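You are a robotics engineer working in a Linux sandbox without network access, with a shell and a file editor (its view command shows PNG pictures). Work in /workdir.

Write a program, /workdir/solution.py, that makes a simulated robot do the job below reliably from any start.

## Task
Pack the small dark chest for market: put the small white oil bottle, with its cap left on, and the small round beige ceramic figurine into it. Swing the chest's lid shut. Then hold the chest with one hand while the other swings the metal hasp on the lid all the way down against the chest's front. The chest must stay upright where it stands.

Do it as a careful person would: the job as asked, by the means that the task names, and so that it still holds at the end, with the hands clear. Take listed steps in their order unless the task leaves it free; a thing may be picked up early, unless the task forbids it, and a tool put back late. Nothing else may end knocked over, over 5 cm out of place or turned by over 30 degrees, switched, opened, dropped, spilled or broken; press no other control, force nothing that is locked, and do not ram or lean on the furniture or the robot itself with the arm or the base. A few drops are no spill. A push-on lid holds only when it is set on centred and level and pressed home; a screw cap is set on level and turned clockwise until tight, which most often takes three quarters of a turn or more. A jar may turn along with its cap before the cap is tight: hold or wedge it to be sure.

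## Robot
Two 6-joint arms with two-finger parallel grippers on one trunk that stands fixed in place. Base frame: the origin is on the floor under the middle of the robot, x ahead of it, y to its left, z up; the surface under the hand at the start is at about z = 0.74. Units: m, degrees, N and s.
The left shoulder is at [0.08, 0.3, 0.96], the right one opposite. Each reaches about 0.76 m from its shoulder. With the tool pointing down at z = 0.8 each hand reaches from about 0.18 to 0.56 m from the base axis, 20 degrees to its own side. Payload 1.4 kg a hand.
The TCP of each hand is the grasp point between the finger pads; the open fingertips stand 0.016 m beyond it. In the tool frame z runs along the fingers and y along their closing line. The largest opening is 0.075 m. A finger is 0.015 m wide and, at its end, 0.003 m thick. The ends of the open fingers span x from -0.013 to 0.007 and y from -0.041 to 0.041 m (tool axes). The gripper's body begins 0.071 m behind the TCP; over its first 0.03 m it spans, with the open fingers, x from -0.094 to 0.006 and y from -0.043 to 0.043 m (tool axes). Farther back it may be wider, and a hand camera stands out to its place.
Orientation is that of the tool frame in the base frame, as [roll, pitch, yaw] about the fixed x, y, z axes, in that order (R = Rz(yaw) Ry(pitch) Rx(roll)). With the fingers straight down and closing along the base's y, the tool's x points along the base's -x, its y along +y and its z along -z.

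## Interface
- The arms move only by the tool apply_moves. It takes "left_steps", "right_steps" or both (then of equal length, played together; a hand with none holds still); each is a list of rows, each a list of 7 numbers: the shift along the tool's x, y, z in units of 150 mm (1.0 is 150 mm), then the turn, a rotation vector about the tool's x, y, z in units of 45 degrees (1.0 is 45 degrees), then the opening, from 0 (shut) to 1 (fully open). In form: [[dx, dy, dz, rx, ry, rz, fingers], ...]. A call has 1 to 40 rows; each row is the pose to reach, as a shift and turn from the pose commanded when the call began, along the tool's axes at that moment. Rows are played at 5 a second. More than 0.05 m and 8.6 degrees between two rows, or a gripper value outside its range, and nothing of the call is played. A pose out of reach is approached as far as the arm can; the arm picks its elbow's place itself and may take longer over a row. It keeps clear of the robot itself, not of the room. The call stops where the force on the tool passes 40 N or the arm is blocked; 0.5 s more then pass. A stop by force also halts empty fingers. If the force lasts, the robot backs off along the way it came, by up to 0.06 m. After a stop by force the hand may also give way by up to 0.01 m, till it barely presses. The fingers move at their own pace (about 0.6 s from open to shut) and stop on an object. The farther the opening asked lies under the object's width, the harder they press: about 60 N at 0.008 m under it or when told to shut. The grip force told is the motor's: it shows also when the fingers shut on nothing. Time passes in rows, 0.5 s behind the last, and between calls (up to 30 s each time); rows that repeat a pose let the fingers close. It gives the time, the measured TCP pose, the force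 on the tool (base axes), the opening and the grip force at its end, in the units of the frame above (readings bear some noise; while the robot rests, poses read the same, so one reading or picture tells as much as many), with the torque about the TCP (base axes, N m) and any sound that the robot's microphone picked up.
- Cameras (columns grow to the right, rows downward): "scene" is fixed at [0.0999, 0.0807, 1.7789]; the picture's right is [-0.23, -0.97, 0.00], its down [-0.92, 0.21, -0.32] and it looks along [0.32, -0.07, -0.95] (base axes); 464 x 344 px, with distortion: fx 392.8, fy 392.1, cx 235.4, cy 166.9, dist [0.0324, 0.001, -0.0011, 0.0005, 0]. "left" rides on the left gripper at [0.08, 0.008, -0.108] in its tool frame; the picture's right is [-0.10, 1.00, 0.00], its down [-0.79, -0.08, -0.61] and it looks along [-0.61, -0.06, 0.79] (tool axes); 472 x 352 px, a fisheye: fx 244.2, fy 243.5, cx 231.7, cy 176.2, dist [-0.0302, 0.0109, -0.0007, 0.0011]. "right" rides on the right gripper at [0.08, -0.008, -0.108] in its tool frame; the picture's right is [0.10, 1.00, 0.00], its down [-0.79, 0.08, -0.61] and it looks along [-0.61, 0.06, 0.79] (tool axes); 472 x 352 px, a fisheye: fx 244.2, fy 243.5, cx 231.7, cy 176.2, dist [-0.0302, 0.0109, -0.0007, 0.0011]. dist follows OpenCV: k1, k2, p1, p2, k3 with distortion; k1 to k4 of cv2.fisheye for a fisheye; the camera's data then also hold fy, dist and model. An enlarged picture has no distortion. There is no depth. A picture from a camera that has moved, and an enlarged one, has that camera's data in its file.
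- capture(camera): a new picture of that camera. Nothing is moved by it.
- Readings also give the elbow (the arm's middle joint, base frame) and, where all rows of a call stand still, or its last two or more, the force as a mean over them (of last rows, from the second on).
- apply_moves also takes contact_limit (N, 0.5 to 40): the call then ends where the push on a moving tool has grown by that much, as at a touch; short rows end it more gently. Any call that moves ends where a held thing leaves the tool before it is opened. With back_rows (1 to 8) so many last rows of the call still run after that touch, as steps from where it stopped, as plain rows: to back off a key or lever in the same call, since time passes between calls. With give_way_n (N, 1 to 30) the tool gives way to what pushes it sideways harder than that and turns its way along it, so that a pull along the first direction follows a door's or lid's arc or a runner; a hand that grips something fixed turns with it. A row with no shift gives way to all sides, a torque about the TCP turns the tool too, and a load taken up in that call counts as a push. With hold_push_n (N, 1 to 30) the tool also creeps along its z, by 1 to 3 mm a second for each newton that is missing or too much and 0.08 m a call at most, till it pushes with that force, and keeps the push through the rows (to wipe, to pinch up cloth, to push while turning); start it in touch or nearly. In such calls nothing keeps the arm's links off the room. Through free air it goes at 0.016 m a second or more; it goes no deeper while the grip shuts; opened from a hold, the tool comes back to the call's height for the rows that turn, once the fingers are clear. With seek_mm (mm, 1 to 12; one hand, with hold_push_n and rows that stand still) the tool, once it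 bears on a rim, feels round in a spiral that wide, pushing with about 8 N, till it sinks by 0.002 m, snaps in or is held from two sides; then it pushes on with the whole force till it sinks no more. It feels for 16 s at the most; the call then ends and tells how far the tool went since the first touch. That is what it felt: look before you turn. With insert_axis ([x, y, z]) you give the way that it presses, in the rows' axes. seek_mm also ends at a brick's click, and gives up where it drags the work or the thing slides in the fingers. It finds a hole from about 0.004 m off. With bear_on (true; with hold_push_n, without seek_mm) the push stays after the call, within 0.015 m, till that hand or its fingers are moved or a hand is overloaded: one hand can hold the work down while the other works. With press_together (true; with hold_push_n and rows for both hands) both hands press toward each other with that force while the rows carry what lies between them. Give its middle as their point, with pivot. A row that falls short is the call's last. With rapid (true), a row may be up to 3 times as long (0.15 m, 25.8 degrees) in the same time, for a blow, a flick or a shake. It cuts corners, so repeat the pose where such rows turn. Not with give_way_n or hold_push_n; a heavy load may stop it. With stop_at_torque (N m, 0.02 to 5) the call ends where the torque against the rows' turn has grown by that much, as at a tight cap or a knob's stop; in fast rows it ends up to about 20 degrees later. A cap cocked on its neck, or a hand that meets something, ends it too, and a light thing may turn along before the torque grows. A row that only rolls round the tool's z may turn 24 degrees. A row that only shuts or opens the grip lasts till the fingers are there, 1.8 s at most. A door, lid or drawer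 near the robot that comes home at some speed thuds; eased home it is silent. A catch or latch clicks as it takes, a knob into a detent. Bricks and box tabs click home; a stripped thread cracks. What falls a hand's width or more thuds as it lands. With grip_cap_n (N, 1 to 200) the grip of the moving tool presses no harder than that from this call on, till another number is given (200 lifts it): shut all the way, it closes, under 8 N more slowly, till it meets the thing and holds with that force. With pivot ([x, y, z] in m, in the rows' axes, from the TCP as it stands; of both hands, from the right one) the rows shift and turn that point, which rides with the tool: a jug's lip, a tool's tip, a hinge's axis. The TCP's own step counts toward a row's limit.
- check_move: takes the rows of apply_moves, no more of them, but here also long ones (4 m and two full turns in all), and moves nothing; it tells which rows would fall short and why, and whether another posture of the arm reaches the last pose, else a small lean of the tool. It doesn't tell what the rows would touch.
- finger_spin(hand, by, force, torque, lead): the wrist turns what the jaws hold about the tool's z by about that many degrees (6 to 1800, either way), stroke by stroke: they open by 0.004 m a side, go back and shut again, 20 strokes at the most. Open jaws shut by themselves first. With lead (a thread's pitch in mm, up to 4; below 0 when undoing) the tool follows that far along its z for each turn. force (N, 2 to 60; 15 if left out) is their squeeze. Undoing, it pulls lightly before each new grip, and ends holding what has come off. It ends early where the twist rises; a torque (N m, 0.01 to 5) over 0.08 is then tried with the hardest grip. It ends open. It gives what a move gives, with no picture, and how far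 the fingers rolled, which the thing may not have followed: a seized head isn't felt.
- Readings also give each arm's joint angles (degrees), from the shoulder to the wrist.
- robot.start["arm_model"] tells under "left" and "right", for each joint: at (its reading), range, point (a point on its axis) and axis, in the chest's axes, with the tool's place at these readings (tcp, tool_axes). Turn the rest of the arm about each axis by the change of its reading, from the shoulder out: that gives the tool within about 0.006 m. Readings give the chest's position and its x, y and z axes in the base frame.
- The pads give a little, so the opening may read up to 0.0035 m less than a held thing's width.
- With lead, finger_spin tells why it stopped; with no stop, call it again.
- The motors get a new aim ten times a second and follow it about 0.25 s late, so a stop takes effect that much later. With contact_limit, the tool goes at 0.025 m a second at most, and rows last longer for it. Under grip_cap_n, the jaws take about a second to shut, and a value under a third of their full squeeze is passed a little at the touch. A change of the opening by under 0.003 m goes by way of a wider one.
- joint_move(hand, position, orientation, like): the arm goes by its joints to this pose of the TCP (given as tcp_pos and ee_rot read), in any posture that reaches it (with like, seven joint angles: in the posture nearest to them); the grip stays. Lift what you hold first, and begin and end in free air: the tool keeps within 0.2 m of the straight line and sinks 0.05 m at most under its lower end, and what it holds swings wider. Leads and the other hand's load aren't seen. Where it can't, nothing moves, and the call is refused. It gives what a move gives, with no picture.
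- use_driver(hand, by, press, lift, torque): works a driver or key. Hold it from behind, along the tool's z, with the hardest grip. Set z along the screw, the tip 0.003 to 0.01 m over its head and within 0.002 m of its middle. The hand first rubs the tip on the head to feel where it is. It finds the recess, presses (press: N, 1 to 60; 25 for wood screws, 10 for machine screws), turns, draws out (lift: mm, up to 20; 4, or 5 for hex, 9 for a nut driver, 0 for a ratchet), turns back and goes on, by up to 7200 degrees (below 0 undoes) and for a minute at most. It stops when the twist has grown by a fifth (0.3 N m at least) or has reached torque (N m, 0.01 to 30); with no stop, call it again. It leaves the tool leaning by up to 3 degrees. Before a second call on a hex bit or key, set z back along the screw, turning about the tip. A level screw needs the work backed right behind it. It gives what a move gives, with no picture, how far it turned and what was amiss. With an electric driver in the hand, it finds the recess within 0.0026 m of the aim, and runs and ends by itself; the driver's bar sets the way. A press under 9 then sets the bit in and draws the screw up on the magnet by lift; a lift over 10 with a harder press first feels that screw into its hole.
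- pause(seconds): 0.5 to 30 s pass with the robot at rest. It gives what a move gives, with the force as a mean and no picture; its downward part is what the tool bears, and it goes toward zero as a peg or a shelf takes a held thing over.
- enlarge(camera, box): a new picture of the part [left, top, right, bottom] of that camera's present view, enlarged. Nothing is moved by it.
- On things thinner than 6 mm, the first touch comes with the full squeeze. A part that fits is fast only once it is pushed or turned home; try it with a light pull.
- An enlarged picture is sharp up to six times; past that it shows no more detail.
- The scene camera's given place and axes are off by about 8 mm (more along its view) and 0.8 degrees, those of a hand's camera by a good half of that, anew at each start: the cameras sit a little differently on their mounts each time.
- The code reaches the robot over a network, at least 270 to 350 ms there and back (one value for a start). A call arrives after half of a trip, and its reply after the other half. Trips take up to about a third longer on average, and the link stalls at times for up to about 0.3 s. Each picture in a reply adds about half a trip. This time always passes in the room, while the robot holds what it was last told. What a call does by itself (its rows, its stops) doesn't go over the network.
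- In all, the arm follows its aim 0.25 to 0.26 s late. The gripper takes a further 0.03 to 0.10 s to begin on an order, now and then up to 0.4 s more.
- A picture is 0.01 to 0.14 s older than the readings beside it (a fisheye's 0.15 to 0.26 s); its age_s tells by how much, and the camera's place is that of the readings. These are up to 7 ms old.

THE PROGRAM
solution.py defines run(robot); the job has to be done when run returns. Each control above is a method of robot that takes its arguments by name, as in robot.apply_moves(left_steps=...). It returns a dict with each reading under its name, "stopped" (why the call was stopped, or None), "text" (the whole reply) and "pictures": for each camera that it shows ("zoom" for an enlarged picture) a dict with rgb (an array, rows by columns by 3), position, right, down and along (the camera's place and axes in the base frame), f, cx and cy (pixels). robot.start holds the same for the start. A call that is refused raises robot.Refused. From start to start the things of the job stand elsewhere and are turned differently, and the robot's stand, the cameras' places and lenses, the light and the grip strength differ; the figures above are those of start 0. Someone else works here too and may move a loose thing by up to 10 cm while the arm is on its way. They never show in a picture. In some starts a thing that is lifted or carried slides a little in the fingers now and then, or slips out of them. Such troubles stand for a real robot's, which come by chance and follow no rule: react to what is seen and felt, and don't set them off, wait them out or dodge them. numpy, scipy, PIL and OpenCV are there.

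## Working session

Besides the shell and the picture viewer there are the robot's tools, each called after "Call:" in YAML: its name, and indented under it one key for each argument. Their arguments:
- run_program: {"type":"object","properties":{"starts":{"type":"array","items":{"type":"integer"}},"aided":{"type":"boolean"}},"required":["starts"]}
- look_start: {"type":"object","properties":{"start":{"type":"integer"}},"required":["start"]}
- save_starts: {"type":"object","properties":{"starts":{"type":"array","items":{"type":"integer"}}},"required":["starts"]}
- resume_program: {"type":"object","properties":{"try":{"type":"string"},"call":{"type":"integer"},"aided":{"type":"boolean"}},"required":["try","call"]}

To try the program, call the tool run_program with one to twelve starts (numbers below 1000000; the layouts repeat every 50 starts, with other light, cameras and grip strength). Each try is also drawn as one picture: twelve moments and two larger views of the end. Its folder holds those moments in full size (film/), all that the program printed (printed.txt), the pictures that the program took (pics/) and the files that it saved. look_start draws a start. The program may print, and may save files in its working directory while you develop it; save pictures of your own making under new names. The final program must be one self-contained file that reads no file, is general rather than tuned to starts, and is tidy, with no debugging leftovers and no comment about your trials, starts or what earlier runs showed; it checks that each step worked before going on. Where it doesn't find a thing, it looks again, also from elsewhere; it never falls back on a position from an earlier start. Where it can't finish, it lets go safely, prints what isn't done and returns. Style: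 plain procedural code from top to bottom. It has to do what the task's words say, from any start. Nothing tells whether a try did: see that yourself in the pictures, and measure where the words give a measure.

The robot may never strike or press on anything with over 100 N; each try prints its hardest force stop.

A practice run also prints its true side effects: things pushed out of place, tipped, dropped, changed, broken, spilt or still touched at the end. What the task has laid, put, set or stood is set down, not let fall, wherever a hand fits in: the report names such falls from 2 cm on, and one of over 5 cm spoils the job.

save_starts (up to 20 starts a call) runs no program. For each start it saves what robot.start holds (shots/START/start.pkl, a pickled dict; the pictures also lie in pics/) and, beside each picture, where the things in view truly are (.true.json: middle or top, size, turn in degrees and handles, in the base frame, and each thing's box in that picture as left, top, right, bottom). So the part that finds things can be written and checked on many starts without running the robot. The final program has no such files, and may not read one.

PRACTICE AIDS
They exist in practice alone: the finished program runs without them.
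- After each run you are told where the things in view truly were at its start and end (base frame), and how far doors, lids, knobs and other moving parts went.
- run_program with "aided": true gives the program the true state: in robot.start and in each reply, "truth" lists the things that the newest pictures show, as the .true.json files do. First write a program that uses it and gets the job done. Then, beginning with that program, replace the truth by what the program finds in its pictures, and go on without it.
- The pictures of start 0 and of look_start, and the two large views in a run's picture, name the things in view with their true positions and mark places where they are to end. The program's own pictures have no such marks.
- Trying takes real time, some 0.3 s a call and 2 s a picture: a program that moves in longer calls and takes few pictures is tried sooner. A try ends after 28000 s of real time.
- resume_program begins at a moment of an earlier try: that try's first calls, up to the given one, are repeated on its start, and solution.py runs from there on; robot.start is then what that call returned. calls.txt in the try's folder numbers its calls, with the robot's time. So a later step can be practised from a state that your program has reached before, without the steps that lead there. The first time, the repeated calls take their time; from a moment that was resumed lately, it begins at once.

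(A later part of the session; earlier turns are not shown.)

Call:
run_program:
  starts: [8,11,12,13,14,15,16,17]
  aided: true

```text
start 8: the program ran to its end; ended at 364 s after 128 calls; force stops 0; side effects: none; picture: runs/021_start8/film.png
truly, at the start (base frame, m): cream hen figurine middle [0.372, 0.395, 0.777], turned -140.0 degrees; small dark chest middle [0.404, 0.137, 0.807], turned -97.0 degrees; small oil bottle middle [0.382, -0.019, 0.781], turned -90.0 degrees; chest lid middle [0.488, 0.127, 0.922], turned to 100.0 degrees (shut 0.0, open 100.0); chest hasp middle [0.509, 0.124, 1.0], turned to 120.0 degrees (shut 0.0, open 120.0); wire bow middle [0.598, 0.35, 0.75], turned -90.0 degrees; lid middle [0.382, -0.019, 0.818], turned -90.0 degrees; marker pen middle [0.58, -0.119, 0.749], turned -82.0 degrees; top wax paper sheet middle [0.664, -0.543, 0.741]; middle wax paper sheet middle [0.663, -0.545, 0.741]; bottom wax paper sheet middle [0.662, -0.547, 0.74]; kitchen scale middle [0.39, -0.685, 0.749], turned -90.0 degrees
truly, at the end (base frame, m): cream hen figurine middle [0.411, 0.14, 0.784], turned -155.0 degrees; small dark chest middle [0.394, 0.121, 0.807], turned -92.0 degrees; small oil bottle middle [0.401, 0.094, 0.788], turned -43.0 degrees; chest lid middle [0.478, 0.118, 0.922], turned to 100.0 degrees (shut 0.0, open 100.0); chest hasp middle [0.5, 0.117, 1.0], turned to 120.0 degrees (shut 0.0, open 120.0); kitchen scale tare button middle [0.314, -0.74, 0.759], slid to -0.0 (shut 0.0, open 0.002); kitchen scale middle [0.39, -0.685, 0.749], turned -90.0 degrees; wire bow middle [0.598, 0.35, 0.75], turned -90.0 degrees; green plastic board middle [0.44, 0.785, 0.746], turned -90.0 degrees
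truly, parts that move: chest lid turns from 0 (shut) to 100 (open) degrees: 100 at the start, 100 to 100 on the way, 100 at the end; chest hasp turns from 0 (shut) to 120 (open) degrees: 120 at the start, 120 to 120 on the way, 120 at the end; taped carton front flap turns from 0 (shut) to 150 (open) degrees: -0 at the start, -0 to -0 on the way, -0 at the end; kitchen scale tare button slides from 0 (shut) to 2 (open) mm: -0 at the start, -0 to -0 on the way, -0 at the end
shutting the lid: the left camera does not see the chest where it should be
shutting the lid: the left camera does not see the chest where it should be
shutting the lid: the left camera does not see the chest where it should be
shutting the lid: the left camera does not see the chest where it should be
shutting the lid: the left camera does not see the chest where it should be
shutting the lid: the left camera does not see the chest where it should be
shutting the lid: the left camera does not see the chest where it should be
Not done: shutting the lid, swinging the hasp down

start 11: the program ran to its end; ended at 354 s after 123 calls; force stops 0; side effects: none; picture: runs/021_start11/film.png
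truly, at the start (base frame, m): cream hen figurine middle [0.489, 0.253, 0.777], turned -82.0 degrees; small dark chest middle [0.432, 0.05, 0.807], turned -90.0 degrees; small oil bottle middle [0.398, -0.12, 0.781], turned -90.0 degrees; chest lid middle [0.516, 0.05, 0.922], turned to 100.0 degrees (shut 0.0, open 100.0); chest hasp middle [0.538, 0.05, 1.0], turned to 120.0 degrees (shut 0.0, open 120.0); lid middle [0.398, -0.12, 0.818], turned -90.0 degrees; marker pen middle [0.596, -0.22, 0.749], turned -82.0 degrees; wire bow middle [0.648, 0.35, 0.75], turned -90.0 degrees; kitchen scale middle [0.44, -0.685, 0.749], turned -90.0 degrees; top wax paper sheet middle [0.714, -0.543, 0.741]; middle wax paper sheet middle [0.713, -0.545, 0.741]; bottom wax paper sheet middle [0.712, -0.547, 0.74]
truly, at the end (base frame, m): small dark chest middle [0.432, 0.051, 0.807], turned -90.0 degrees; chest lid middle [0.438, 0.051, 0.896], turned to -0.0 degrees (shut 0.0, open 100.0); chest hasp middle [0.383, 0.051, 0.854], turned to -0.0 degrees (shut 0.0, open 120.0); kitchen scale middle [0.44, -0.685, 0.749], turned -90.0 degrees
truly, parts that move: chest lid turns from 0 (shut) to 100 (open) degrees: 100 at the start, -0 to 100 on the way, -0 at the end; chest hasp turns from 0 (shut) to 120 (open) degrees: 120 at the start, -0 to 120 on the way, -0 at the end; kitchen scale tare button slides from 0 (shut) to 2 (open) mm: -0 at the start, -0 to -0 on the way, -0 at the end; taped carton front flap turns from 0 (shut) to 150 (open) degrees: -0 at the start, -0 to -0 on the way, -0 at the end
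Done.

start 12: the program ran to its end; ended at 356 s after 143 calls; force stops 0; side effects: none; picture: runs/021_start12/film.png
truly, at the start (base frame, m): cream hen figurine middle [0.499, 0.188, 0.777], turned 166.0 degrees; small dark chest middle [0.516, -0.09, 0.807], turned -90.0 degrees; small oil bottle middle [0.482, -0.26, 0.781], turned -90.0 degrees; chest lid middle [0.6, -0.09, 0.922], turned to 100.0 degrees (shut 0.0, open 100.0); chest hasp middle [0.622, -0.09, 1.0], turned to 120.0 degrees (shut 0.0, open 120.0); lid middle [0.482, -0.26, 0.818], turned -90.0 degrees; wire bow middle [0.698, 0.25, 0.75], turned -90.0 degrees; marker pen middle [0.68, -0.36, 0.749], turned -82.0 degrees; front end fondant slice middle [0.46, 0.685, 0.784], turned -90.0 degrees; second fondant slice middle [0.5, 0.685, 0.784], turned -90.0 degrees; third fondant slice middle [0.54, 0.685, 0.784], turned -90.0 degrees; green plastic board middle [0.54, 0.685, 0.746], turned -90.0 degrees; rear end fondant slice middle [0.58, 0.685, 0.784], turned -90.0 degrees
truly, at the end (base frame, m): small dark chest middle [0.519, -0.096, 0.807], turned -90.0 degrees; chest lid middle [0.525, -0.096, 0.896], turned to -0.0 degrees (shut 0.0, open 100.0); chest hasp middle [0.47, -0.096, 0.854], turned to -0.0 degrees (shut 0.0, open 120.0); front end fondant slice middle [0.46, 0.685, 0.784], turned -90.0 degrees; second fondant slice middle [0.5, 0.685, 0.784], turned -90.0 degrees; third fondant slice middle [0.54, 0.685, 0.784], turned -90.0 degrees; green plastic board middle [0.54, 0.685, 0.746], turned -90.0 degrees; kitchen scale middle [0.49, -0.785, 0.749], turned -90.0 degrees
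truly, parts that move: chest lid turns from 0 (shut) to 100 (open) degrees: 100 at the start, -0 to 100 on the way, -0 at the end; chest hasp turns from 0 (shut) to 120 (open) degrees: 120 at the start, -0 to 120 on the way, -0 at the end; opened carton front flap turns from 0 (shut) to 150 (open) degrees: -0 at the start, -0 to -0 on the way, -0 at the end; opened carton left flap turns from 0 (shut) to 150 (open) degrees: -0 at the start, -0 to -0 on the way, -0 at the end; taped carton front flap turns from 0 (shut) to 150 (open) degrees: -0 at the start, -0 to -0 on the way, -0 at the end
packing the bottle: the right camera does not see the chest where it should be
packing the bottle: the right camera does not see the chest where it should be
packing the bottle: the right camera does not see the chest where it should be
Done.

start 13: the program ran to its end; ended at 366 s after 133 calls; force stops 0; side effects: none; picture: runs/021_start13/film.png
truly, at the start (base frame, m): cream hen figurine middle [0.373, 0.256, 0.777], turned -15.0 degrees; small dark chest middle [0.549, 0.05, 0.807], turned -90.0 degrees; small oil bottle middle [0.515, -0.12, 0.781], turned -90.0 degrees; chest lid middle [0.633, 0.05, 0.922], turned to 100.0 degrees (shut 0.0, open 100.0); chest hasp middle [0.655, 0.05, 1.0], turned to 120.0 degrees (shut 0.0, open 120.0); lid middle [0.515, -0.12, 0.818], turned -90.0 degrees; wire bow middle [0.648, 0.35, 0.75], turned -90.0 degrees; marker pen middle [0.713, -0.22, 0.749], turned -82.0 degrees; kitchen scale middle [0.44, -0.685, 0.749], turned -90.0 degrees; top wax paper sheet middle [0.714, -0.543, 0.741]; middle wax paper sheet middle [0.713, -0.545, 0.741]; bottom wax paper sheet middle [0.712, -0.547, 0.74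]
truly, at the end (base frame, m): small dark chest middle [0.547, 0.05, 0.807], turned -90.0 degrees; chest lid middle [0.553, 0.05, 0.896], turned to -0.0 degrees (shut 0.0, open 100.0); chest hasp middle [0.498, 0.05, 0.854], turned to -0.0 degrees (shut 0.0, open 120.0); kitchen scale middle [0.44, -0.685, 0.749], turned -90.0 degrees; front end fondant slice middle [0.41, 0.785, 0.784], turned -90.0 degrees; second fondant slice middle [0.45, 0.785, 0.784], turned -90.0 degrees; third fondant slice middle [0.49, 0.785, 0.784], turned -90.0 degrees; green plastic board middle [0.49, 0.785, 0.746], turned -90.0 degrees
truly, parts that move: chest lid turns from 0 (shut) to 100 (open) degrees: 100 at the start, -0 to 100 on the way, -0 at the end; chest hasp turns from 0 (shut) to 120 (open) degrees: 120 at the start, -0 to 120 on the way, -0 at the end; opened carton front flap turns from 0 (shut) to 150 (open) degrees: -0 at the start, -0 to -0 on the way, -0 at the end; opened carton left flap turns from 0 (shut) to 150 (open) degrees: -0 at the start, -0 to -0 on the way, -0 at the end; kitchen scale tare button slides from 0 (shut) to 2 (open) mm: -0 at the start, -0 to -0 on the way, -0 at the end; taped carton front flap turns from 0 (shut) to 150 (open) degrees: -0 at the start, -0 to -0 on the way, -0 at the end; taped carton right flap turns from 0 (shut) to 150 (open) degrees: -0 at the start, -0 to -0 on the way, -0 at the end; taped carton left flap turns from 0 (shut) to 150 (open) degrees: -0 at the start, -0 to -0 on the way, -0 at the end
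Done.

start 14: the program ran to its end; ended at 399 s after 134 calls; force stops 0; side effects: none; picture: runs/021_start14/film.png
truly, at the start (base frame, m): cream hen figurine middle [0.365, 0.102, 0.777], turned -57.0 degrees; small dark chest middle [0.415, -0.082, 0.807], turned -84.0 degrees; small oil bottle middle [0.382, -0.21, 0.781], turned -90.0 degrees; chest lid middle [0.499, -0.073, 0.922], turned to 100.0 degrees (shut 0.0, open 100.0); chest hasp middle [0.52, -0.071, 1.0], turned to 120.0 degrees (shut 0.0, open 120.0); lid middle [0.382, -0.21, 0.818], turned -90.0 degrees; wire bow middle [0.598, 0.3, 0.75], turned -90.0 degrees; marker pen middle [0.58, -0.31, 0.749], turned -82.0 degrees; top wax paper sheet middle [0.664, -0.593, 0.741]; middle wax paper sheet middle [0.663, -0.595, 0.741]; bottom wax paper sheet middle [0.662, -0.597, 0.74]; second fondant slice middle [0.4, 0.735, 0.784], turned -90.0 degrees; front end fondant slice middle [0.36, 0.735, 0.784], turned -90.0 degrees; third fondant slice middle [0.44, 0.735, 0.784], turned -90.0 degrees
truly, at the end (base frame, m): cream hen figurine middle [0.428, -0.074, 0.784], turned -118.0 degrees; small dark chest middle [0.414, -0.082, 0.807], turned -84.0 degrees; small oil bottle middle [0.443, -0.115, 0.788], turned -162.0 degrees; chest lid middle [0.498, -0.073, 0.922], turned to 100.0 degrees (shut 0.0, open 100.0); chest hasp middle [0.519, -0.071, 1.0], turned to 120.0 degrees (shut 0.0, open 120.0); kitchen scale middle [0.39, -0.735, 0.749], turned -90.0 degrees; kitchen scale tare button middle [0.314, -0.79, 0.759], slid to -0.0 (shut 0.0, open 0.002); green plastic board middle [0.44, 0.735, 0.746], turned -90.0 degrees; wire bow middle [0.598, 0.3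, 0.75], turned -90.0 degrees
truly, parts that move: chest lid turns from 0 (shut) to 100 (open) degrees: 100 at the start, 100 to 100 on the way, 100 at the end; chest hasp turns from 0 (shut) to 120 (open) degrees: 120 at the start, 120 to 120 on the way, 120 at the end; opened carton front flap turns from 0 (shut) to 150 (open) degrees: -0 at the start, -0 to -0 on the way, -0 at the end; opened carton left flap turns from 0 (shut) to 150 (open) degrees: -0 at the start, -0 to -0 on the way, -0 at the end; taped carton front flap turns from 0 (shut) to 150 (open) degrees: -0 at the start, -0 to -0 on the way, -0 at the end; kitchen scale tare button slides from 0 (shut) to 2 (open) mm: -0 at the start, -0 to -0 on the way, -0 at the end
packing the figurine: the figurine is no longer where it was seen
shutting the lid: the left camera does not see the chest where it should be
shutting the lid: the left camera does not see the chest where it should be
shutting the lid: the left camera does not see the chest where it should be
shutting the lid: the left camera does not see the chest where it should be
shutting the lid: the left camera does not see the chest where it should be
shutting the lid: the left camera does not see the chest where it should be
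shutting the lid: the left camera does not see the chest where it should be
Not done: shutting the lid, swinging the hasp down

start 15: the program ran to its end; ended at 355 s after 134 calls; force stops 0; side effects: none; picture: runs/021_start15/film.png
truly, at the start (base frame, m): cream hen figurine middle [0.377, 0.411, 0.777], turned -121.0 degrees; small dark chest middle [0.416, 0.159, 0.807], turned -90.0 degrees; small oil bottle middle [0.382, -0.011, 0.781], turned -90.0 degrees; chest lid middle [0.5, 0.159, 0.922], turned to 100.0 degrees (shut 0.0, open 100.0); chest hasp middle [0.522, 0.159, 1.0], turned to 120.0 degrees (shut 0.0, open 120.0); wire bow middle [0.598, 0.3, 0.75], turned -90.0 degrees; marker pen middle [0.58, -0.111, 0.749], turned -82.0 degrees; lid middle [0.382, -0.011, 0.818], turned -90.0 degrees; top wax paper sheet middle [0.664, -0.593, 0.741]; middle wax paper sheet middle [0.663, -0.595, 0.741]; bottom wax paper sheet middle [0.662, -0.597, 0.74]; second fondant slice middle [0.4, 0.735, 0.784], turned -90.0 degrees; opened carton front flap middle [0.838, -0.283, 0.985], turned to -0.0 degrees (shut 0.0, open 150.0)
truly, at the end (base frame, m): small dark chest middle [0.415, 0.16, 0.807], turned -90.0 degrees; chest lid middle [0.421, 0.16, 0.896], turned to -0.0 degrees (shut 0.0, open 100.0); chest hasp middle [0.366, 0.16, 0.854], turned to -0.0 degrees (shut 0.0, open 120.0); front end fondant slice middle [0.36, 0.735, 0.784], turned -90.0 degrees; second fondant slice middle [0.4, 0.735, 0.784], turned -90.0 degrees; third fondant slice middle [0.44, 0.735, 0.784], turned -90.0 degrees; kitchen scale middle [0.39, -0.735, 0.749], turned -90.0 degrees; green plastic board middle [0.44, 0.735, 0.746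], turned -90.0 degrees; rear end fondant slice middle [0.48, 0.735, 0.784], turned -90.0 degrees; wire bow middle [0.598, 0.3, 0.75], turned -90.0 degrees
truly, parts that move: chest lid turns from 0 (shut) to 100 (open) degrees: 100 at the start, -0 to 100 on the way, -0 at the end; chest hasp turns from 0 (shut) to 120 (open) degrees: 120 at the start, -0 to 120 on the way, -0 at the end; opened carton front flap turns from 0 (shut) to 150 (open) degrees: -0 at the start, -0 to -0 on the way, -0 at the end; kitchen scale tare button slides from 0 (shut) to 2 (open) mm: -0 at the start, -0 to -0 on the way, -0 at the end; taped carton front flap turns from 0 (shut) to 150 (open) degrees: -0 at the start, -0 to -0 on the way, -0 at the end
Done.

start 16: the program ran to its end; ended at 369 s after 131 calls; force stops 0; side effects: none; picture: runs/021_start16/film.png
truly, at the start (base frame, m): cream hen figurine middle [0.355, 0.087, 0.777], turned -111.0 degrees; small dark chest middle [0.478, -0.035, 0.807], turned -79.0 degrees; small oil bottle middle [0.448, -0.17, 0.781], turned -90.0 degrees; chest lid middle [0.561, -0.019, 0.922], turned to 100.0 degrees (shut 0.0, open 100.0); chest hasp middle [0.582, -0.015, 1.0], turned to 120.0 degrees (shut 0.0, open 120.0); lid middle [0.448, -0.17, 0.818], turned -90.0 degrees; wire bow middle [0.598, 0.3, 0.75], turned -90.0 degrees; marker pen middle [0.646, -0.27, 0.749], turned -82.0 degrees; top wax paper sheet middle [0.664, -0.593, 0.741]; middle wax paper sheet middle [0.663, -0.595, 0.741]; bottom wax paper sheet middle [0.662, -0.597, 0.74]; second fondant slice middle [0.4, 0.735, 0.784], turned -90.0 degrees; front end fondant slice middle [0.36, 0.735, 0.784], turned -90.0 degrees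; third fondant slice middle [0.44, 0.735, 0.784], turned -90.0 degrees
truly, at the end (base frame, m): small dark chest middle [0.478, -0.035, 0.807], turned -80.0 degrees; chest lid middle [0.484, -0.034, 0.896], turned to -0.0 degrees (shut 0.0, open 100.0); chest hasp middle [0.429, -0.044, 0.854], turned to -0.0 degrees (shut 0.0, open 120.0); front end fondant slice middle [0.36, 0.735, 0.784], turned -90.0 degrees; second fondant slice middle [0.4, 0.735, 0.784], turned -90.0 degrees; kitchen scale middle [0.39, -0.735, 0.749], turned -90.0 degrees; third fondant slice middle [0.44, 0.735, 0.784], turned -90.0 degrees; green plastic board middle [0.44, 0.735, 0.746], turned -90.0 degrees; rear end fondant slice middle [0.48, 0.735, 0.784], turned -90.0 degrees
truly, parts that move: chest lid turns from 0 (shut) to 100 (open) degrees: 100 at the start, -0 to 100 on the way, -0 at the end; chest hasp turns from 0 (shut) to 120 (open) degrees: 120 at the start, -0 to 120 on the way, -0 at the end; opened carton front flap turns from 0 (shut) to 150 (open) degrees: -0 at the start, -0 to -0 on the way, -0 at the end; opened carton left flap turns from 0 (shut) to 150 (open) degrees: -0 at the start, -0 to -0 on the way, -0 at the end; taped carton front flap turns from 0 (shut) to 150 (open) degrees: -0 at the start, -0 to -0 on the way, -0 at the end; taped carton right flap turns from 0 (shut) to 150 (open) degrees: -0 at the start, -0 to -0 on the way, -0 at the end
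shutting the lid: the left camera does not see the chest where it should be
Done.

start 17: the program ran to its end; ended at 405 s after 144 calls; force stops 0; side effects: none; picture: runs/021_start17/film.png
truly, at the start (base frame, m): cream hen figurine middle [0.513, 0.224, 0.777], turned 96.0 degrees; small dark chest middle [0.51, 0.026, 0.807], turned -98.0 degrees; small oil bottle middle [0.529, -0.12, 0.781], turned -90.0 degrees; chest lid middle [0.594, 0.014, 0.922], turned to 100.0 degrees (shut 0.0, open 100.0); chest hasp middle [0.615, 0.011, 1.0], turned to 120.0 degrees (shut 0.0, open 120.0); lid middle [0.529, -0.12, 0.818], turned -90.0 degrees; wire bow middle [0.648, 0.35, 0.75], turned -90.0 degrees; marker pen middle [0.727, -0.22, 0.749], turned -82.0 degrees; kitchen scale middle [0.44, -0.685, 0.749], turned -90.0 degrees; top wax paper sheet middle [0.714, -0.543, 0.741]; middle wax paper sheet middle [0.713, -0.545, 0.741]; bottom wax paper sheet middle [0.712, -0.547, 0.74]
truly, at the end (base frame, m): small dark chest middle [0.504, 0.012, 0.807], turned -94.0 degrees; chest lid middle [0.51, 0.011, 0.896], turned to -0.0 degrees (shut 0.0, open 100.0); chest hasp middle [0.455, 0.016, 0.854], turned to -0.0 degrees (shut 0.0, open 120.0); kitchen scale tare button middle [0.364, -0.74, 0.759], slid to -0.0 (shut 0.0, open 0.002); kitchen scale middle [0.44, -0.685, 0.749], turned -90.0 degrees
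truly, parts that move: chest lid turns from 0 (shut) to 100 (open) degrees: 100 at the start, -0 to 100 on the way, -0 at the end; chest hasp turns from 0 (shut) to 120 (open) degrees: 120 at the start, -0 to 120 on the way, -0 at the end; opened carton front flap turns from 0 (shut) to 150 (open) degrees: -0 at the start, -0 to -0 on the way, -0 at the end; opened carton left flap turns from 0 (shut) to 150 (open) degrees: -0 at the start, -0 to -0 on the way, -0 at the end; opened carton right flap turns from 0 (shut) to 150 (open) degrees: -0 at the start, -0 to -0 on the way, -0 at the end; kitchen scale tare button slides from 0 (shut) to 2 (open) mm: -0 at the start, -0 to -0 on the way, -0 at the end
packing the figurine: the figurine is no longer where it was seen
Done.
```

```bash
cd /workdir && python3 sm.py 021 && wc -l dev/*.py && ls runs | tail -30
```

```text
021_start8 Not done: shutting the lid, swinging the moved27 rel [0 -31 7] 83.3 25 z1/t1 rel [8.6 20 21.5] -2.34 31.6 z12/t4 
   !96  shutting the lid the left camera does not see the chest where it should be
   
   !101  shutting the lid the left camera does not see the chest where it should be
   
   !106  shutting the lid the left camera does not see the chest where it should be
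   
   !111  shutting the lid the left camera does not see the chest where it should be
   
   !116  shutting the lid the left camera does not see the chest where it should be
   
   !121  shutting the lid the left camera does not see the chest where it should be
   
   !126  shutting the lid the left camera does not see the chest where it should be
  
021_start11 Done. moved1 rel [0 -35 7] -90.8 26.3 z1/t1 rel [4.6 12 21.7] 1.37 32.9 z11/t3 thud@95 hold [5.5 -0.7 15.8] h0 h0
021_start12 Done. moved10 
   !19  packing the bottle the right camera does not see the chest where it should be
   
   !22  packing the bottle the right camera does not see the chest where it should be
   
   !25  packing the bottle the right camera does not see the chest where it should be
   rel [16 -31 20.6] -18.8 43.1 TILT4@37 z11/t3 rel [6.2 12 21.6] 1.19 40.4 z13/t10 hold [2.3 -1.2 15.5] h1.5 h0
021_start13 Done. moved2 rel [16 -31 17.9] -20.7 44.4 z8/t2 rel [4.6 16 17.3] -0.708 32.3 z6/t4 hold [3.4 -0.2 15.8] h3 h1.5
021_start14 Not done: shutting the lid, swinging the moved1 rel [18.8 -32 20.1] -13.6 44.4 z9/t1 
   !54  packing the figurine the figurine is no longer where it was seen
   rel [8.6 12 22.4] 1.51 35.1 z9/t3 
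   !102  shutting the lid the left camera does not see the chest where it should be
   
   !107  shutting the lid the left camera does not see the chest where it should be
   
   !112  shutting the lid the left camera does not see the chest where it should be
   
   !117  shutting the lid the left camera does not see the chest where it should be
   
   !122  shutting the lid the left camera does not see the chest where it should be
   
   !127  shutting the lid the left camera does not see the chest where it should be
   
   !132  shutting the lid the left camera does not see the chest where it should be
  
021_start15 Done. moved2 rel [13.4 -36.8 10.3] -74.9 43.6 z1/t6 rel [8.6 12 20.7] -0.292 34.4 z11/t4 hold [3.1 -0.8 15.2] h0 h0
021_start16 Done. moved1 rel [16 -31 20.4] -8.5 43 z10/t2 rel [4.6 16 23.5] 10.9 34.4 z13/t4 
   !88  shutting the lid the left camera does not see the chest where it should be
   hold [5.3 -0.1 13.9] h1.5 h0
021_start17 Done. moved20 rel [16 -31 21.6] -27.8 44.4 z11/t1 
   !51  packing the figurine the figurine is no longer where it was seen
   rel [2 16 23.4] -4.65 34.6 z13/t1 thud@114 hold [3.1 1.5 16.9] h0 h1.5
   80 dev/base.py
   98 dev/old_p1.py
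  186 dev/old_p2.py
  149 dev/p1_geometry.py
  260 dev/p2_vision.py
  158 dev/p3_arms.py
  216 dev/p4_look.py
  185 dev/p5_plan.py
  246 dev/p6_job.py
   48 dev/tail.py
   36 dev/x1.py
   21 dev/x2.py
   23 dev/x3.py
   30 dev/x4.py
   29 dev/x5.py
   30 dev/x6.py
 1795 total
013_start1
014_start0
015_start1
015_start2
015_start3
015_start4
016_start1
016_start2
016_start5
016_start6
017_start10
017_start2
017_start6
017_start7
017_start8
017_start9
018_start10
018_start7
018_start8
018_start9
019_start8
020_start7
021_start11
021_start12
021_start13
021_start14
021_start15
021_start16
021_start17
021_start8
```

```bash
cd /workdir && cat dev/p1_geometry.py dev/p2_vision.py
```

```text
"""Pack the oil bottle and the figurine into the chest, ease the lid shut, hold the chest and swing the hasp down.

Lengths are in metres and angles in degrees. A pose is a pair (position, rotation matrix).
The chest's frame has its origin under the middle of the box, x towards its back, y to its left and z up.
"""
from functools import partial
from itertools import product
from types import SimpleNamespace

import cv2
import numpy as np
from scipy.spatial.transform import Rotation

SIDE = {"left": 1, "right": -1}
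TABLE = 0.74
FULL_OPENING = 0.075
ATTEMPTS = 7
UP = np.array([0.0, 0.0, 1.0])

# An arm: its links, the limits of its six joints, and how far each joint trails its command through friction.
ARM_BASE, SHOULDER, LINKS = np.array([0.06, 0.3, 0.9602]), 0.02, np.array([0.2639, 0.2523, 0.0741])
WRIST_IN_TOOL = np.array([-0.044, 0.0, -0.166])
LOWEST, HIGHEST = np.array([-145, -48, 12, -72, -86, -116]), np.array([145, 115, 159, 100, 86, 116])
TRAIL = np.array([0.17, 0.5, 0.48, 0.38, 0.32, 0.27])
CAMERA_IN_TOOL, BODY_FRONT, BODY_TOP, SHOULDER_ROOM = np.array([0.08, 0.0, -0.108]), 0.2, 0.89, 0.23
FAST, CARRY, SLOW, CREEP = 0.03, 0.018, 0.006, 0.001

# A hand: where the pads take a thing, the fingertip's leading corner, and how much wider than a thing the fingers open.
PADS, TIP = np.array([-0.003, 0.0, 0.005]), np.array([-0.004, 0.0, 0.016])
CLEARANCE, RELEASE, GRIP_FORCE = 0.026, 0.007, 30

# The chest: half depth, half width, height of the rim, and the lid's section as (from the hinge, above its underside).
DEPTH, WIDTH, RIM, WALL, FLOOR = 0.05, 0.07, 0.135, 0.007, 0.007
LID_OPEN = 100.0
LID_ANGLES = np.arange(100.0, 54, -5)
LID_SECTION = [(0.0, 0.0), (0.003, 0.019), (0.0097, 0.031), (0.021, 0.039), (0.035, 0.0438), (0.05, 0.045),
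               (0.065, 0.0438), (0.079, 0.039), (0.0903, 0.031), (0.097, 0.019), (0.1, 0.0)]
HASP_OPEN, HASP_DOWN, HASP_LENGTH, HASP_LIP, HASP_HALF_WIDTH = 120.0, 4.0, 0.048, 0.012, 0.011

# The two things are round: each is two convex parts, given as rings of (radius, height).
# Each is gripped near its top and goes into its own part of the chest.
BOTTLE = SimpleNamespace(name="bottle", radius=0.015, height=0.086, grip_height=0.078, grip_width=0.024, warmth=-30,
                         shade=2.0, creases=[(0.0115, 0.0655, -1), (0.0118, 0.0855, 1)],
                         mark=(0.014, 0.078), lying=(0.015, 90), most_lean=12, spot=np.array([0.016, -0.039]),
                         rings=[[(0.0137, 0.0), (0.015, 0.002), (0.015, 0.0513), (0.0076, 0.0655)],
                                [(0.0115, 0.0655), (0.012, 0.07), (0.012, 0.085), (0.011, 0.086)]])
FIGURINE = SimpleNamespace(name="figurine", radius=0.0275, height=0.075, grip_height=0.058, grip_width=0.027, warmth=14,
                           shade=0.7, creases=[],
                           mark=(0.026, 0.025), lying=(0.03, 103), most_lean=20, spot=np.array([0.006, 0.012]),
                           rings=[[(0.022, 0.0), (0.0275, 0.015), (0.0235, 0.0338), (0.0093, 0.0472)],
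                                  [(0.0093, 0.0472), (0.0138, 0.0584), (0.0041, 0.075)]])


# ---------------------------------------------------------------- geometry

def turn(vector):
    """Rotation matrix of a rotation vector in degrees."""
    return Rotation.from_rotvec(np.array(vector, float), degrees=True).as_matrix()


def turn_of(matrix):
    return Rotation.from_matrix(matrix).as_rotvec(degrees=True)


def yaw(angle):
    return turn([0, 0, angle])


def heading_of(vector):
    return np.degrees(np.arctan2(vector[1], vector[0]))


def unit(vectors):
    return vectors / (np.linalg.norm(vectors, axis=-1, keepdims=True) + 1e-12)


def aim(heading, tilt, roll=0.0):
    """Tool axes with the fingers raised by tilt from straight down towards the heading."""
    return yaw(heading) @ turn([0, -tilt, 0]) @ np.diag([-1.0, 1.0, -1.0]) @ yaw(roll)


def out_of(frame, points):
    """Points given in a frame, in the axes that the frame itself is given in."""
    return np.asarray(points, float) @ frame[1].T + frame[0]


def into(frame, points):
    return (np.asarray(points, float) - frame[0]) @ frame[1]


def chain(frame, pose):
    return out_of(frame, pose[0]), frame[1] @ pose[1]


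def seen_from(frame, pose):
    return into(frame, pose[0]), frame[1].T @ pose[1]


def shifted(pose, shift):
    return pose[0] + shift, pose[1]


def turned(pose, vector, pivot):
    swing = turn(vector)
    return pivot + swing @ (pose[0] - pivot), swing @ pose[1]


def apart(first, second):
    """Distance and angle between two poses."""
    return np.linalg.norm(second[0] - first[0]), np.linalg.norm(turn_of(first[1].T @ second[1]))


def turn_between(first, second):
    """The shortest turn that takes one direction to another."""
    axis = np.cross(first, second)
    return unit(axis) * np.degrees(np.arctan2(np.linalg.norm(axis), np.dot(first, second)))


def lid_frame(angle):
    """The lid in the chest's frame: x towards its hinge, z out of its dome."""
    return np.array([DEPTH, 0.0, RIM + 0.001]), turn([0, angle, 0])


def hasp_frame(lid, angle):
    """The hasp in the chest's frame: it hangs along -z from its pivot, and its lip stands out along -x."""
    return out_of(lid_frame(lid), [-2 * DEPTH - 0.004, 0, 0.009]), turn([0, lid + angle, 0])


def finger_section(z):
    """Where a finger's slanted edge lies along the tool's x, and how thick the finger is, at this place along its z."""
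    edge = np.interp(z, [-0.052, -0.048, -0.042, -0.03, -0.012, 0.016], [-0.094, -0.075, -0.062, -0.047, -0.031, -0.007])
    return edge, np.interp(z, [-0.052, -0.012, 0.016], [0.024, 0.008, 0.003])


def finger_points(opening, side, step=0.004):
    """Points on the surface of one finger, in the tool's frame."""
    points = []
    for z in np.arange(0.016, -0.0761, -step):
        edge, thickness = finger_section(z)
        points += [(x, side * (opening / 2 + thickness), z) for x in np.linspace(edge, 0.006, 6)]
        points += [(x, side * opening / 2, z) for x in (edge, 0.006)]
    return np.array(points)


def palm_points():
    """Points on the gripper's body and the wrist, in the tool's frame."""
    plate = [(x, y, z) for x in np.linspace(-0.094, 0.006, 6) for y in np.linspace(-0.043, 0.043, 5) for z in (-0.071, -0.095)]
    motor = [(-0.044 + 0.032 * np.cos(a), 0.032 * np.sin(a), z) for a in np.radians(range(0, 360, 45)) for z in (-0.12, -0.15, -0.18)]
    return np.array(plate + motor)


# ---------------------------------------------------------------- pictures and outlines

def camera_frame(picture):
    return picture["position"], np.column_stack([picture["right"], picture["down"], picture["along"]])


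def taken_from(picture, frame):
    return dict(picture, position=frame[0], right=frame[1][:, 0], down=frame[1][:, 1], along=frame[1][:, 2])


def project(picture, points):
    """Pixels at which points of the base frame appear."""
    x, y, z = np.moveaxis(into(camera_frame(picture), points), -1, 0)
    k = picture.get("dist")
    if picture.get("model") == "fisheye":
        off_axis = np.hypot(x, y) + 1e-12
        angle = np.arctan2(off_axis, z)
        gain = angle * np.polyval([k[3], k[2], k[1], k[0], 1], angle ** 2) / off_axis
        x, y = x * gain, y * gain
    else:
        x, y = x / np.maximum(z, 1e-3), y / np.maximum(z, 1e-3)
        if k is not None:
            r2 = x * x + y * y
            gain = np.polyval([k[4], k[1], k[0], 1], r2)
            x, y = (x * gain + 2 * k[2] * x * y + k[3] * (r2 + 2 * x * x),
                    y * gain + 2 * k[3] * x * y + k[2] * (r2 + 2 * y * y))
    return np.stack([picture["cx"] + picture["f"] * x, picture["cy"] + picture.get("fy", picture["f"]) * y], -1)


def sight_line(picture, pixel):
    """Direction in the base frame along which a pixel looks."""
    lens = np.array([[picture["f"], 0, picture["cx"]], [0, picture.get("fy", picture["f"]), picture["cy"]], [0, 0, 1]])
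    undistort = cv2.fisheye.undistortPoints if picture.get("model") == "fisheye" else cv2.undistortPoints
    x, y = undistort(np.array([[pixel]], float), lens, np.array(picture.get("dist", np.zeros(4)), float))[0, 0]
    return unit(camera_frame(picture)[1] @ [x, y, 1.0])


def lightness(picture):
    """Brightness on a scale on which a step of 1 is a clear edge in any light."""
    grey = cv2.GaussianBlur(picture["rgb"].astype(np.float32).mean(2), (0, 0), 0.7)
    return 9 * np.sqrt((grey + 3) / np.percentile(grey, 85)).astype(np.float32)


def unlike(picture, thing):
    """How little each pixel has of the thing's colour, whatever the shade.

    The figurine is yellower than the table. The bottle is bluer, and its cap is much darker.
    """
    rgb = cv2.GaussianBlur(picture["rgb"].astype(np.float32), (0, 0), 0.8)
    red, green, blue = np.moveaxis(np.log(rgb + 20), -1, 0)
    image = thing.warmth * (blue - (red + green) / 2)
    if thing is BOTTLE:
        image += 7 * np.minimum(rgb.mean(2) / np.percentile(rgb, 70), 0.55)
    return image.astype(np.float32)


def contrasts(picture, thing):
    """Layers of which at least one rises across the thing's outline: it may be darker or lighter than what is behind it."""
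    shade = thing.shade * lightness(picture)
    return np.dstack([unlike(picture, thing), shade, -shade])


def sample(image, pixels):
    pixels = np.asarray(pixels, np.float32)
    return np.atleast_3d(cv2.remap(image, pixels[..., 0], pixels[..., 1], cv2.INTER_LINEAR, borderMode=cv2.BORDER_REPLICATE))


def edge_points(start, end, bright, step):
    """Rows of (point, direction along the edge, direction to its bright side) for a straight edge."""
    start, end = np.asarray(start, float), np.asarray(end, float)
    count = max(1, round(np.linalg.norm(end - start) / step))
    return [(start + (end - start) * (i + 0.5) / count, unit(end - start), bright) for i in range(count)]


def silhouette(parts, eye, step):
    """The outline that convex parts, given by their corners, show together to an eye; it is dark on the inside."""
    view = unit(np.vstack(parts).mean(0) - eye)
    across = unit(np.cross(view, [0.13, 0.27, 0.95]))

    def flat(points):
        rays = points - eye
        return (1000 * rays @ np.column_stack([across, np.cross(view, across)]) / np.maximum(rays @ view, 1e-3)[:, None]).astype(np.float32)

    rims = [part[cv2.convexHull(flat(part), returnPoints=False)[:, 0]] for part in parts]
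    outline = []
    for rim in rims:
        rows = []
        for start, end in zip(rim, np.roll(rim, -1, 0)):
            outward = unit(np.cross(end - start, start - eye))
            rows += edge_points(start, end, outward * np.sign(outward @ (start - rim.mean(0))), step)
        rows = np.array(rows)
        for other in (flat(other) for other in rims if other is not rim):
            rows = rows[[cv2.pointPolygonTest(other, (float(x), float(y)), False) < 0 for x, y in flat(rows[:, 0])]]
        outline.append(rows)
    return np.concatenate(outline)


def chest_outline(eye, lid):
    """The dark chest's silhouette, and those edges of its pale straps and of its opening that show to the eye."""
    def facing(rows, *normals):
        return [row for row in rows if all(unit(eye - row[0]) @ normal > 0.15 for normal in normals)]

    box = np.array([(x * (DEPTH - dx), y * (WIDTH - dy), RIM / 2 + z * (RIM / 2 - dz))
                    for x in (-1, 1) for y in (-1, 1) for z in (-1, 1) for dx, dy, dz in 0.0012 * (1 - np.eye(3))])
    dome = out_of(lid_frame(lid), [(-along, y, up) for along, up in LID_SECTION for y in (-WIDTH, WIDTH)])
    rows = list(silhouette([box, dome], eye, 0.007))
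    front, side = np.array([-1.0, 0, 0]), np.array([0, np.sign(eye[1]), 0])
    for y, bright in ((-0.0508, 1), (-0.0402, -1), (0.0402, 1), (0.0508, -1)):
        rows += facing(edge_points((-DEPTH - 0.001, y, 0.004), (-DEPTH - 0.001, y, 0.13), (0, bright, 0), 0.01), front)
    for z, bright in ((0.012, -1), (0.0625, 1), (0.0725, -1), (0.123, 1)):
        middle = (WIDTH + 0.001) * side + z * UP
        rows += facing(edge_points(middle - 0.045 * front, middle + 0.045 * front, bright * UP, 0.01), side)
    if lid:
        for reach, along in ((WIDTH - WALL, 0.04 * front), (WIDTH, 0.045 * front)):
            middle = reach * side + RIM * UP
            rows += facing(edge_points(middle - along, middle + along, side, 0.01), side, UP)
        middle = (DEPTH - WALL) * front + RIM * UP
        rows += facing(edge_points(middle - 0.06 * side, middle + 0.06 * side, front, 0.008), UP)
    rows = np.array(rows)
    cells = np.round(unit(rows[:, 0] - eye) * np.linalg.norm(eye - 0.1 * UP) / 0.004)
    return rows[np.unique(cells, axis=0, return_index=True)[1]]


def hasp_outline(eye):
    """The long sides of the hasp's plate and the rim of its lip."""
    corners = [(-0.001, HASP_HALF_WIDTH, -0.006), (-0.001, HASP_HALF_WIDTH, -HASP_LENGTH), (-HASP_LIP, HASP_HALF_WIDTH, -HASP_LENGTH)]
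    rows = edge_points(corners[2], np.multiply(corners[2], [1, -1, 1]), (1, 0, 1), 0.001)
    for side in (1, -1):
        for start, end in zip(corners, corners[1:]):
            rows += edge_points(np.multiply(start, [1, side, 1]), np.multiply(end, [1, side, 1]), (0, -side, 0), 0.003)
    return np.array(rows)


def thing_parts(thing):
    angles = np.radians(range(0, 360, 15))
    return [np.array([(r * np.cos(a), r * np.sin(a), z) for r, z in rings for a in angles]) for rings in thing.rings]


def thing_outline(eye, thing):
    """The thing's silhouette and the near halves of its creases."""
    spokes = np.array([yaw(angle)[:, 0] for angle in range(0, 360, 15)])
    rows = [(radius * spoke + z * UP, np.cross(UP, spoke), bright * UP) for radius, z, bright in thing.creases
            for spoke in spokes if unit(eye - radius * spoke - z * UP) @ spoke > 0.2]
    return np.array([*silhouette(thing_parts(thing), eye, 0.003), *rows])


def finger_outline(opening):
    """The edges of its own dark fingers that a hand's camera sees against the table."""
    rows = []
    for side in (1, -1):
        outer = [(0.006, side * (opening / 2 + thickness), z) for z, thickness in ((0.012, 0.0032), (-0.0117, 0.0074), (-0.046, 0.0217))]
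        inner = [(x, side * opening / 2, z) for z, x in ((0.012, -0.0103), (0.0, -0.017), (-0.03, -0.0365))]
        for line, bright, step in ((outer, side, 0.003), (inner, -side, 0.004)):
            for start, end in zip(line, line[1:]):
                rows += edge_points(start, end, (0, bright, 0), step)
        tip = [(0.006, side * (opening / 2 + thickness), 0.0152) for thickness in (0.0007, 0.0015)]
        rows += edge_points(*tip, (1, 0, 1), 0.0003)
    return np.array(rows)


def cover(picture, parts, margin):
    """True where convex parts, given by their corners, fill the picture."""
    mask = np.zeros(picture["rgb"].shape[:2], np.uint8)
    for points in parts:
        cv2.fillConvexPoly(mask, cv2.convexHull(np.clip(project(picture, points), -5000, 5000).astype(np.int32)), 1)
    size = 2 * int(np.radians(margin) * picture["f"]) + 1
    return cv2.dilate(mask, np.ones((size, size), np.uint8)) > 0


def draw_outline(picture, outline, pose, hidden):
    """Points of an outline that the picture can show at this pose, their pixels, and unit steps to their bright side."""
    rows = outline(into(pose, picture["position"]))
    pixels, along, bright = (project(picture, out_of(pose, rows[:, 0] + shift)) for shift in (0, 1e-4 * rows[:, 1], 1e-4 * rows[:, 2]))
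    normals = unit((along - pixels) @ [[0, 1], [-1, 0]])
    normals *= np.sign(np.sum(normals * (bright - pixels), 1))[:, None]
    height, width = picture["rgb"].shape[:2]
    keep = np.all((pixels > 3) & (pixels < [width - 4, height - 4]), 1)
    if hidden is not None:
        keep[keep] = ~hidden[pixels[keep, 1].astype(int), pixels[keep, 0].astype(int)]
    return rows[keep, 0], pixels[keep], normals[keep]


def search(picture, image, outline, guesses, span, stride, hidden=None):
    """Slide each guess's outline over the picture by up to span pixels; gives (score, pose, guess), best first."""
    soft = cv2.GaussianBlur(image, (0, 0), 0.6 * stride)
    slope = np.stack([np.atleast_3d(cv2.Sobel(soft, cv2.CV_32F, dx, 1 - dx)) * stride / 4 for dx in (1, 0)], -1)
    if hidden is not None:
        slope[hidden] = 0
    slope = np.pad(slope, [(span + 1, span + 1)] * 2 + [(0, 0)] * 2)
    steps = np.arange(-span, span + 1, stride)
    shifts = np.stack(np.meshgrid(steps, steps), -1).reshape(-1, 2)
    found = []
    for guess in guesses:
        _, pixels, normals = draw_outline(picture, outline, guess, None)
        if len(pixels) < 12:
            continue
        columns, rows = np.moveaxis(np.round(pixels).astype(int) + span + 1 + shifts[:, None], -1, 0)
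        scores = np.clip(np.einsum("splk,pk->spl", slope[rows, columns], normals).max(2), -0.3, 1).sum(1) / np.sqrt(len(pixels))
        middle = pixels.mean(0)
        swing = turn_between(sight_line(picture, middle), sight_line(picture, middle + shifts[scores.argmax()]))
        found.append((scores.max(), turned(guess, swing, picture["position"]), guess))
    return sorted(found, key=lambda item: -item[0])


def fit(picture, image, outline, pose, guess, pivot, shift_spread, turn_spread, reach, hidden=None):
    """Pull an outline onto the picture's edges, within reach pixels.

    The result may differ from the guess by about the given shift and the given turn round the pivot.
    Gives the pose, the share of the outline that lies on an edge, and the number of its points that do.
    """
    spread = np.concatenate([np.broadcast_to(shift_spread, 3), np.broadcast_to(turn_spread, 3)]).astype(float)

    def moved(change):
        return shifted(turned(guess, change[3:], pivot), change[:3])

    change = np.concatenate([np.zeros(3), turn_of(pose[1] @ guess[1].T)])
    change[:3] = pose[0] - moved(change)[0]
    for limit in np.maximum(reach * np.array([1, 1, 0.7, 0.5, 0.35, 0.25, 0.25]), 2.5):
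        points, pixels, normals = draw_outline(picture, outline, moved(change), hidden)
        if len(points) < 12:
            return moved(change), 0.0, 0
        offsets = np.arange(-limit - 1.5, limit + 1.6, 0.5)
        profiles = sample(image, pixels[:, None] + offsets[:, None] * normals[:, None])
        steps, offsets = (profiles[:, 6:] - profiles[:, :-6]).max(2), offsets[3:-3]
        peak = (np.minimum(steps, 1 + 0.2 * steps) * np.exp(-0.5 * (offsets / limit) ** 2)).argmax(1)
        height = steps[np.arange(len(peak)), peak]
        crest = np.maximum(steps - 0.6 * height[:, None], 0) * (abs(offsets - offsets[peak, None]) <= 2) + 1e-9
        misses = crest @ offsets / crest.sum(1)
        strength = np.clip(1.5 * height - 0.4, 0, 1)
        slopes = np.column_stack([np.sum((project(picture, out_of(moved(change + nudge), points)) - pixels) * normals, 1)
                                  for nudge in np.diag(spread * 1e-3)]) * 1e3
        update = np.zeros(6)
        for _ in range(4):
            weights = strength / (1 + ((misses - slopes @ update) / (0.3 * limit)) ** 2) / (0.5 * limit) ** 2
            update = np.linalg.solve(slopes.T * weights @ slopes + np.eye(6), slopes.T * weights @ misses - change / spread)
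        change = change + update * spread
    hits = (abs(misses - slopes @ update) < max(1.0, 0.3 * limit)) * strength
    return moved(change), hits.mean(), hits.sum()


def spots(image, radius):
    """Pixels at which the image has a dark spot of about this radius, the clearest first."""
    soft = cv2.GaussianBlur(image, (0, 0), 0.15 * radius)
    ring = [np.roll(soft, np.round(1.8 * radius * yaw(angle)[:2, 0]).astype(int), (0, 1)) for angle in range(0, 360, 24)]
    score = np.sort(ring, 0)[2] - cv2.GaussianBlur(image, (0, 0), 0.4 * radius)
    rows, columns = np.nonzero((score == cv2.dilate(score, np.ones((int(3 * radius),) * 2))) & (score > 0.6))
    return np.column_stack([columns, rows])[np.argsort(-score[rows, columns])]


def at_height(picture, direction, height):
    """Where a line of sight comes down to this height."""
    return picture["position"] + direction * (height - picture["position"][2]) / min(direction[2], -1e-3)


def stood_like(picture, pose, guess, middle):
    """The guess, moved at its own height until its middle is seen where the pose has it."""
    point = out_of(guess, middle)
    return shifted(guess, at_height(picture, out_of(pose, middle) - picture["position"], point[2]) - point)
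```

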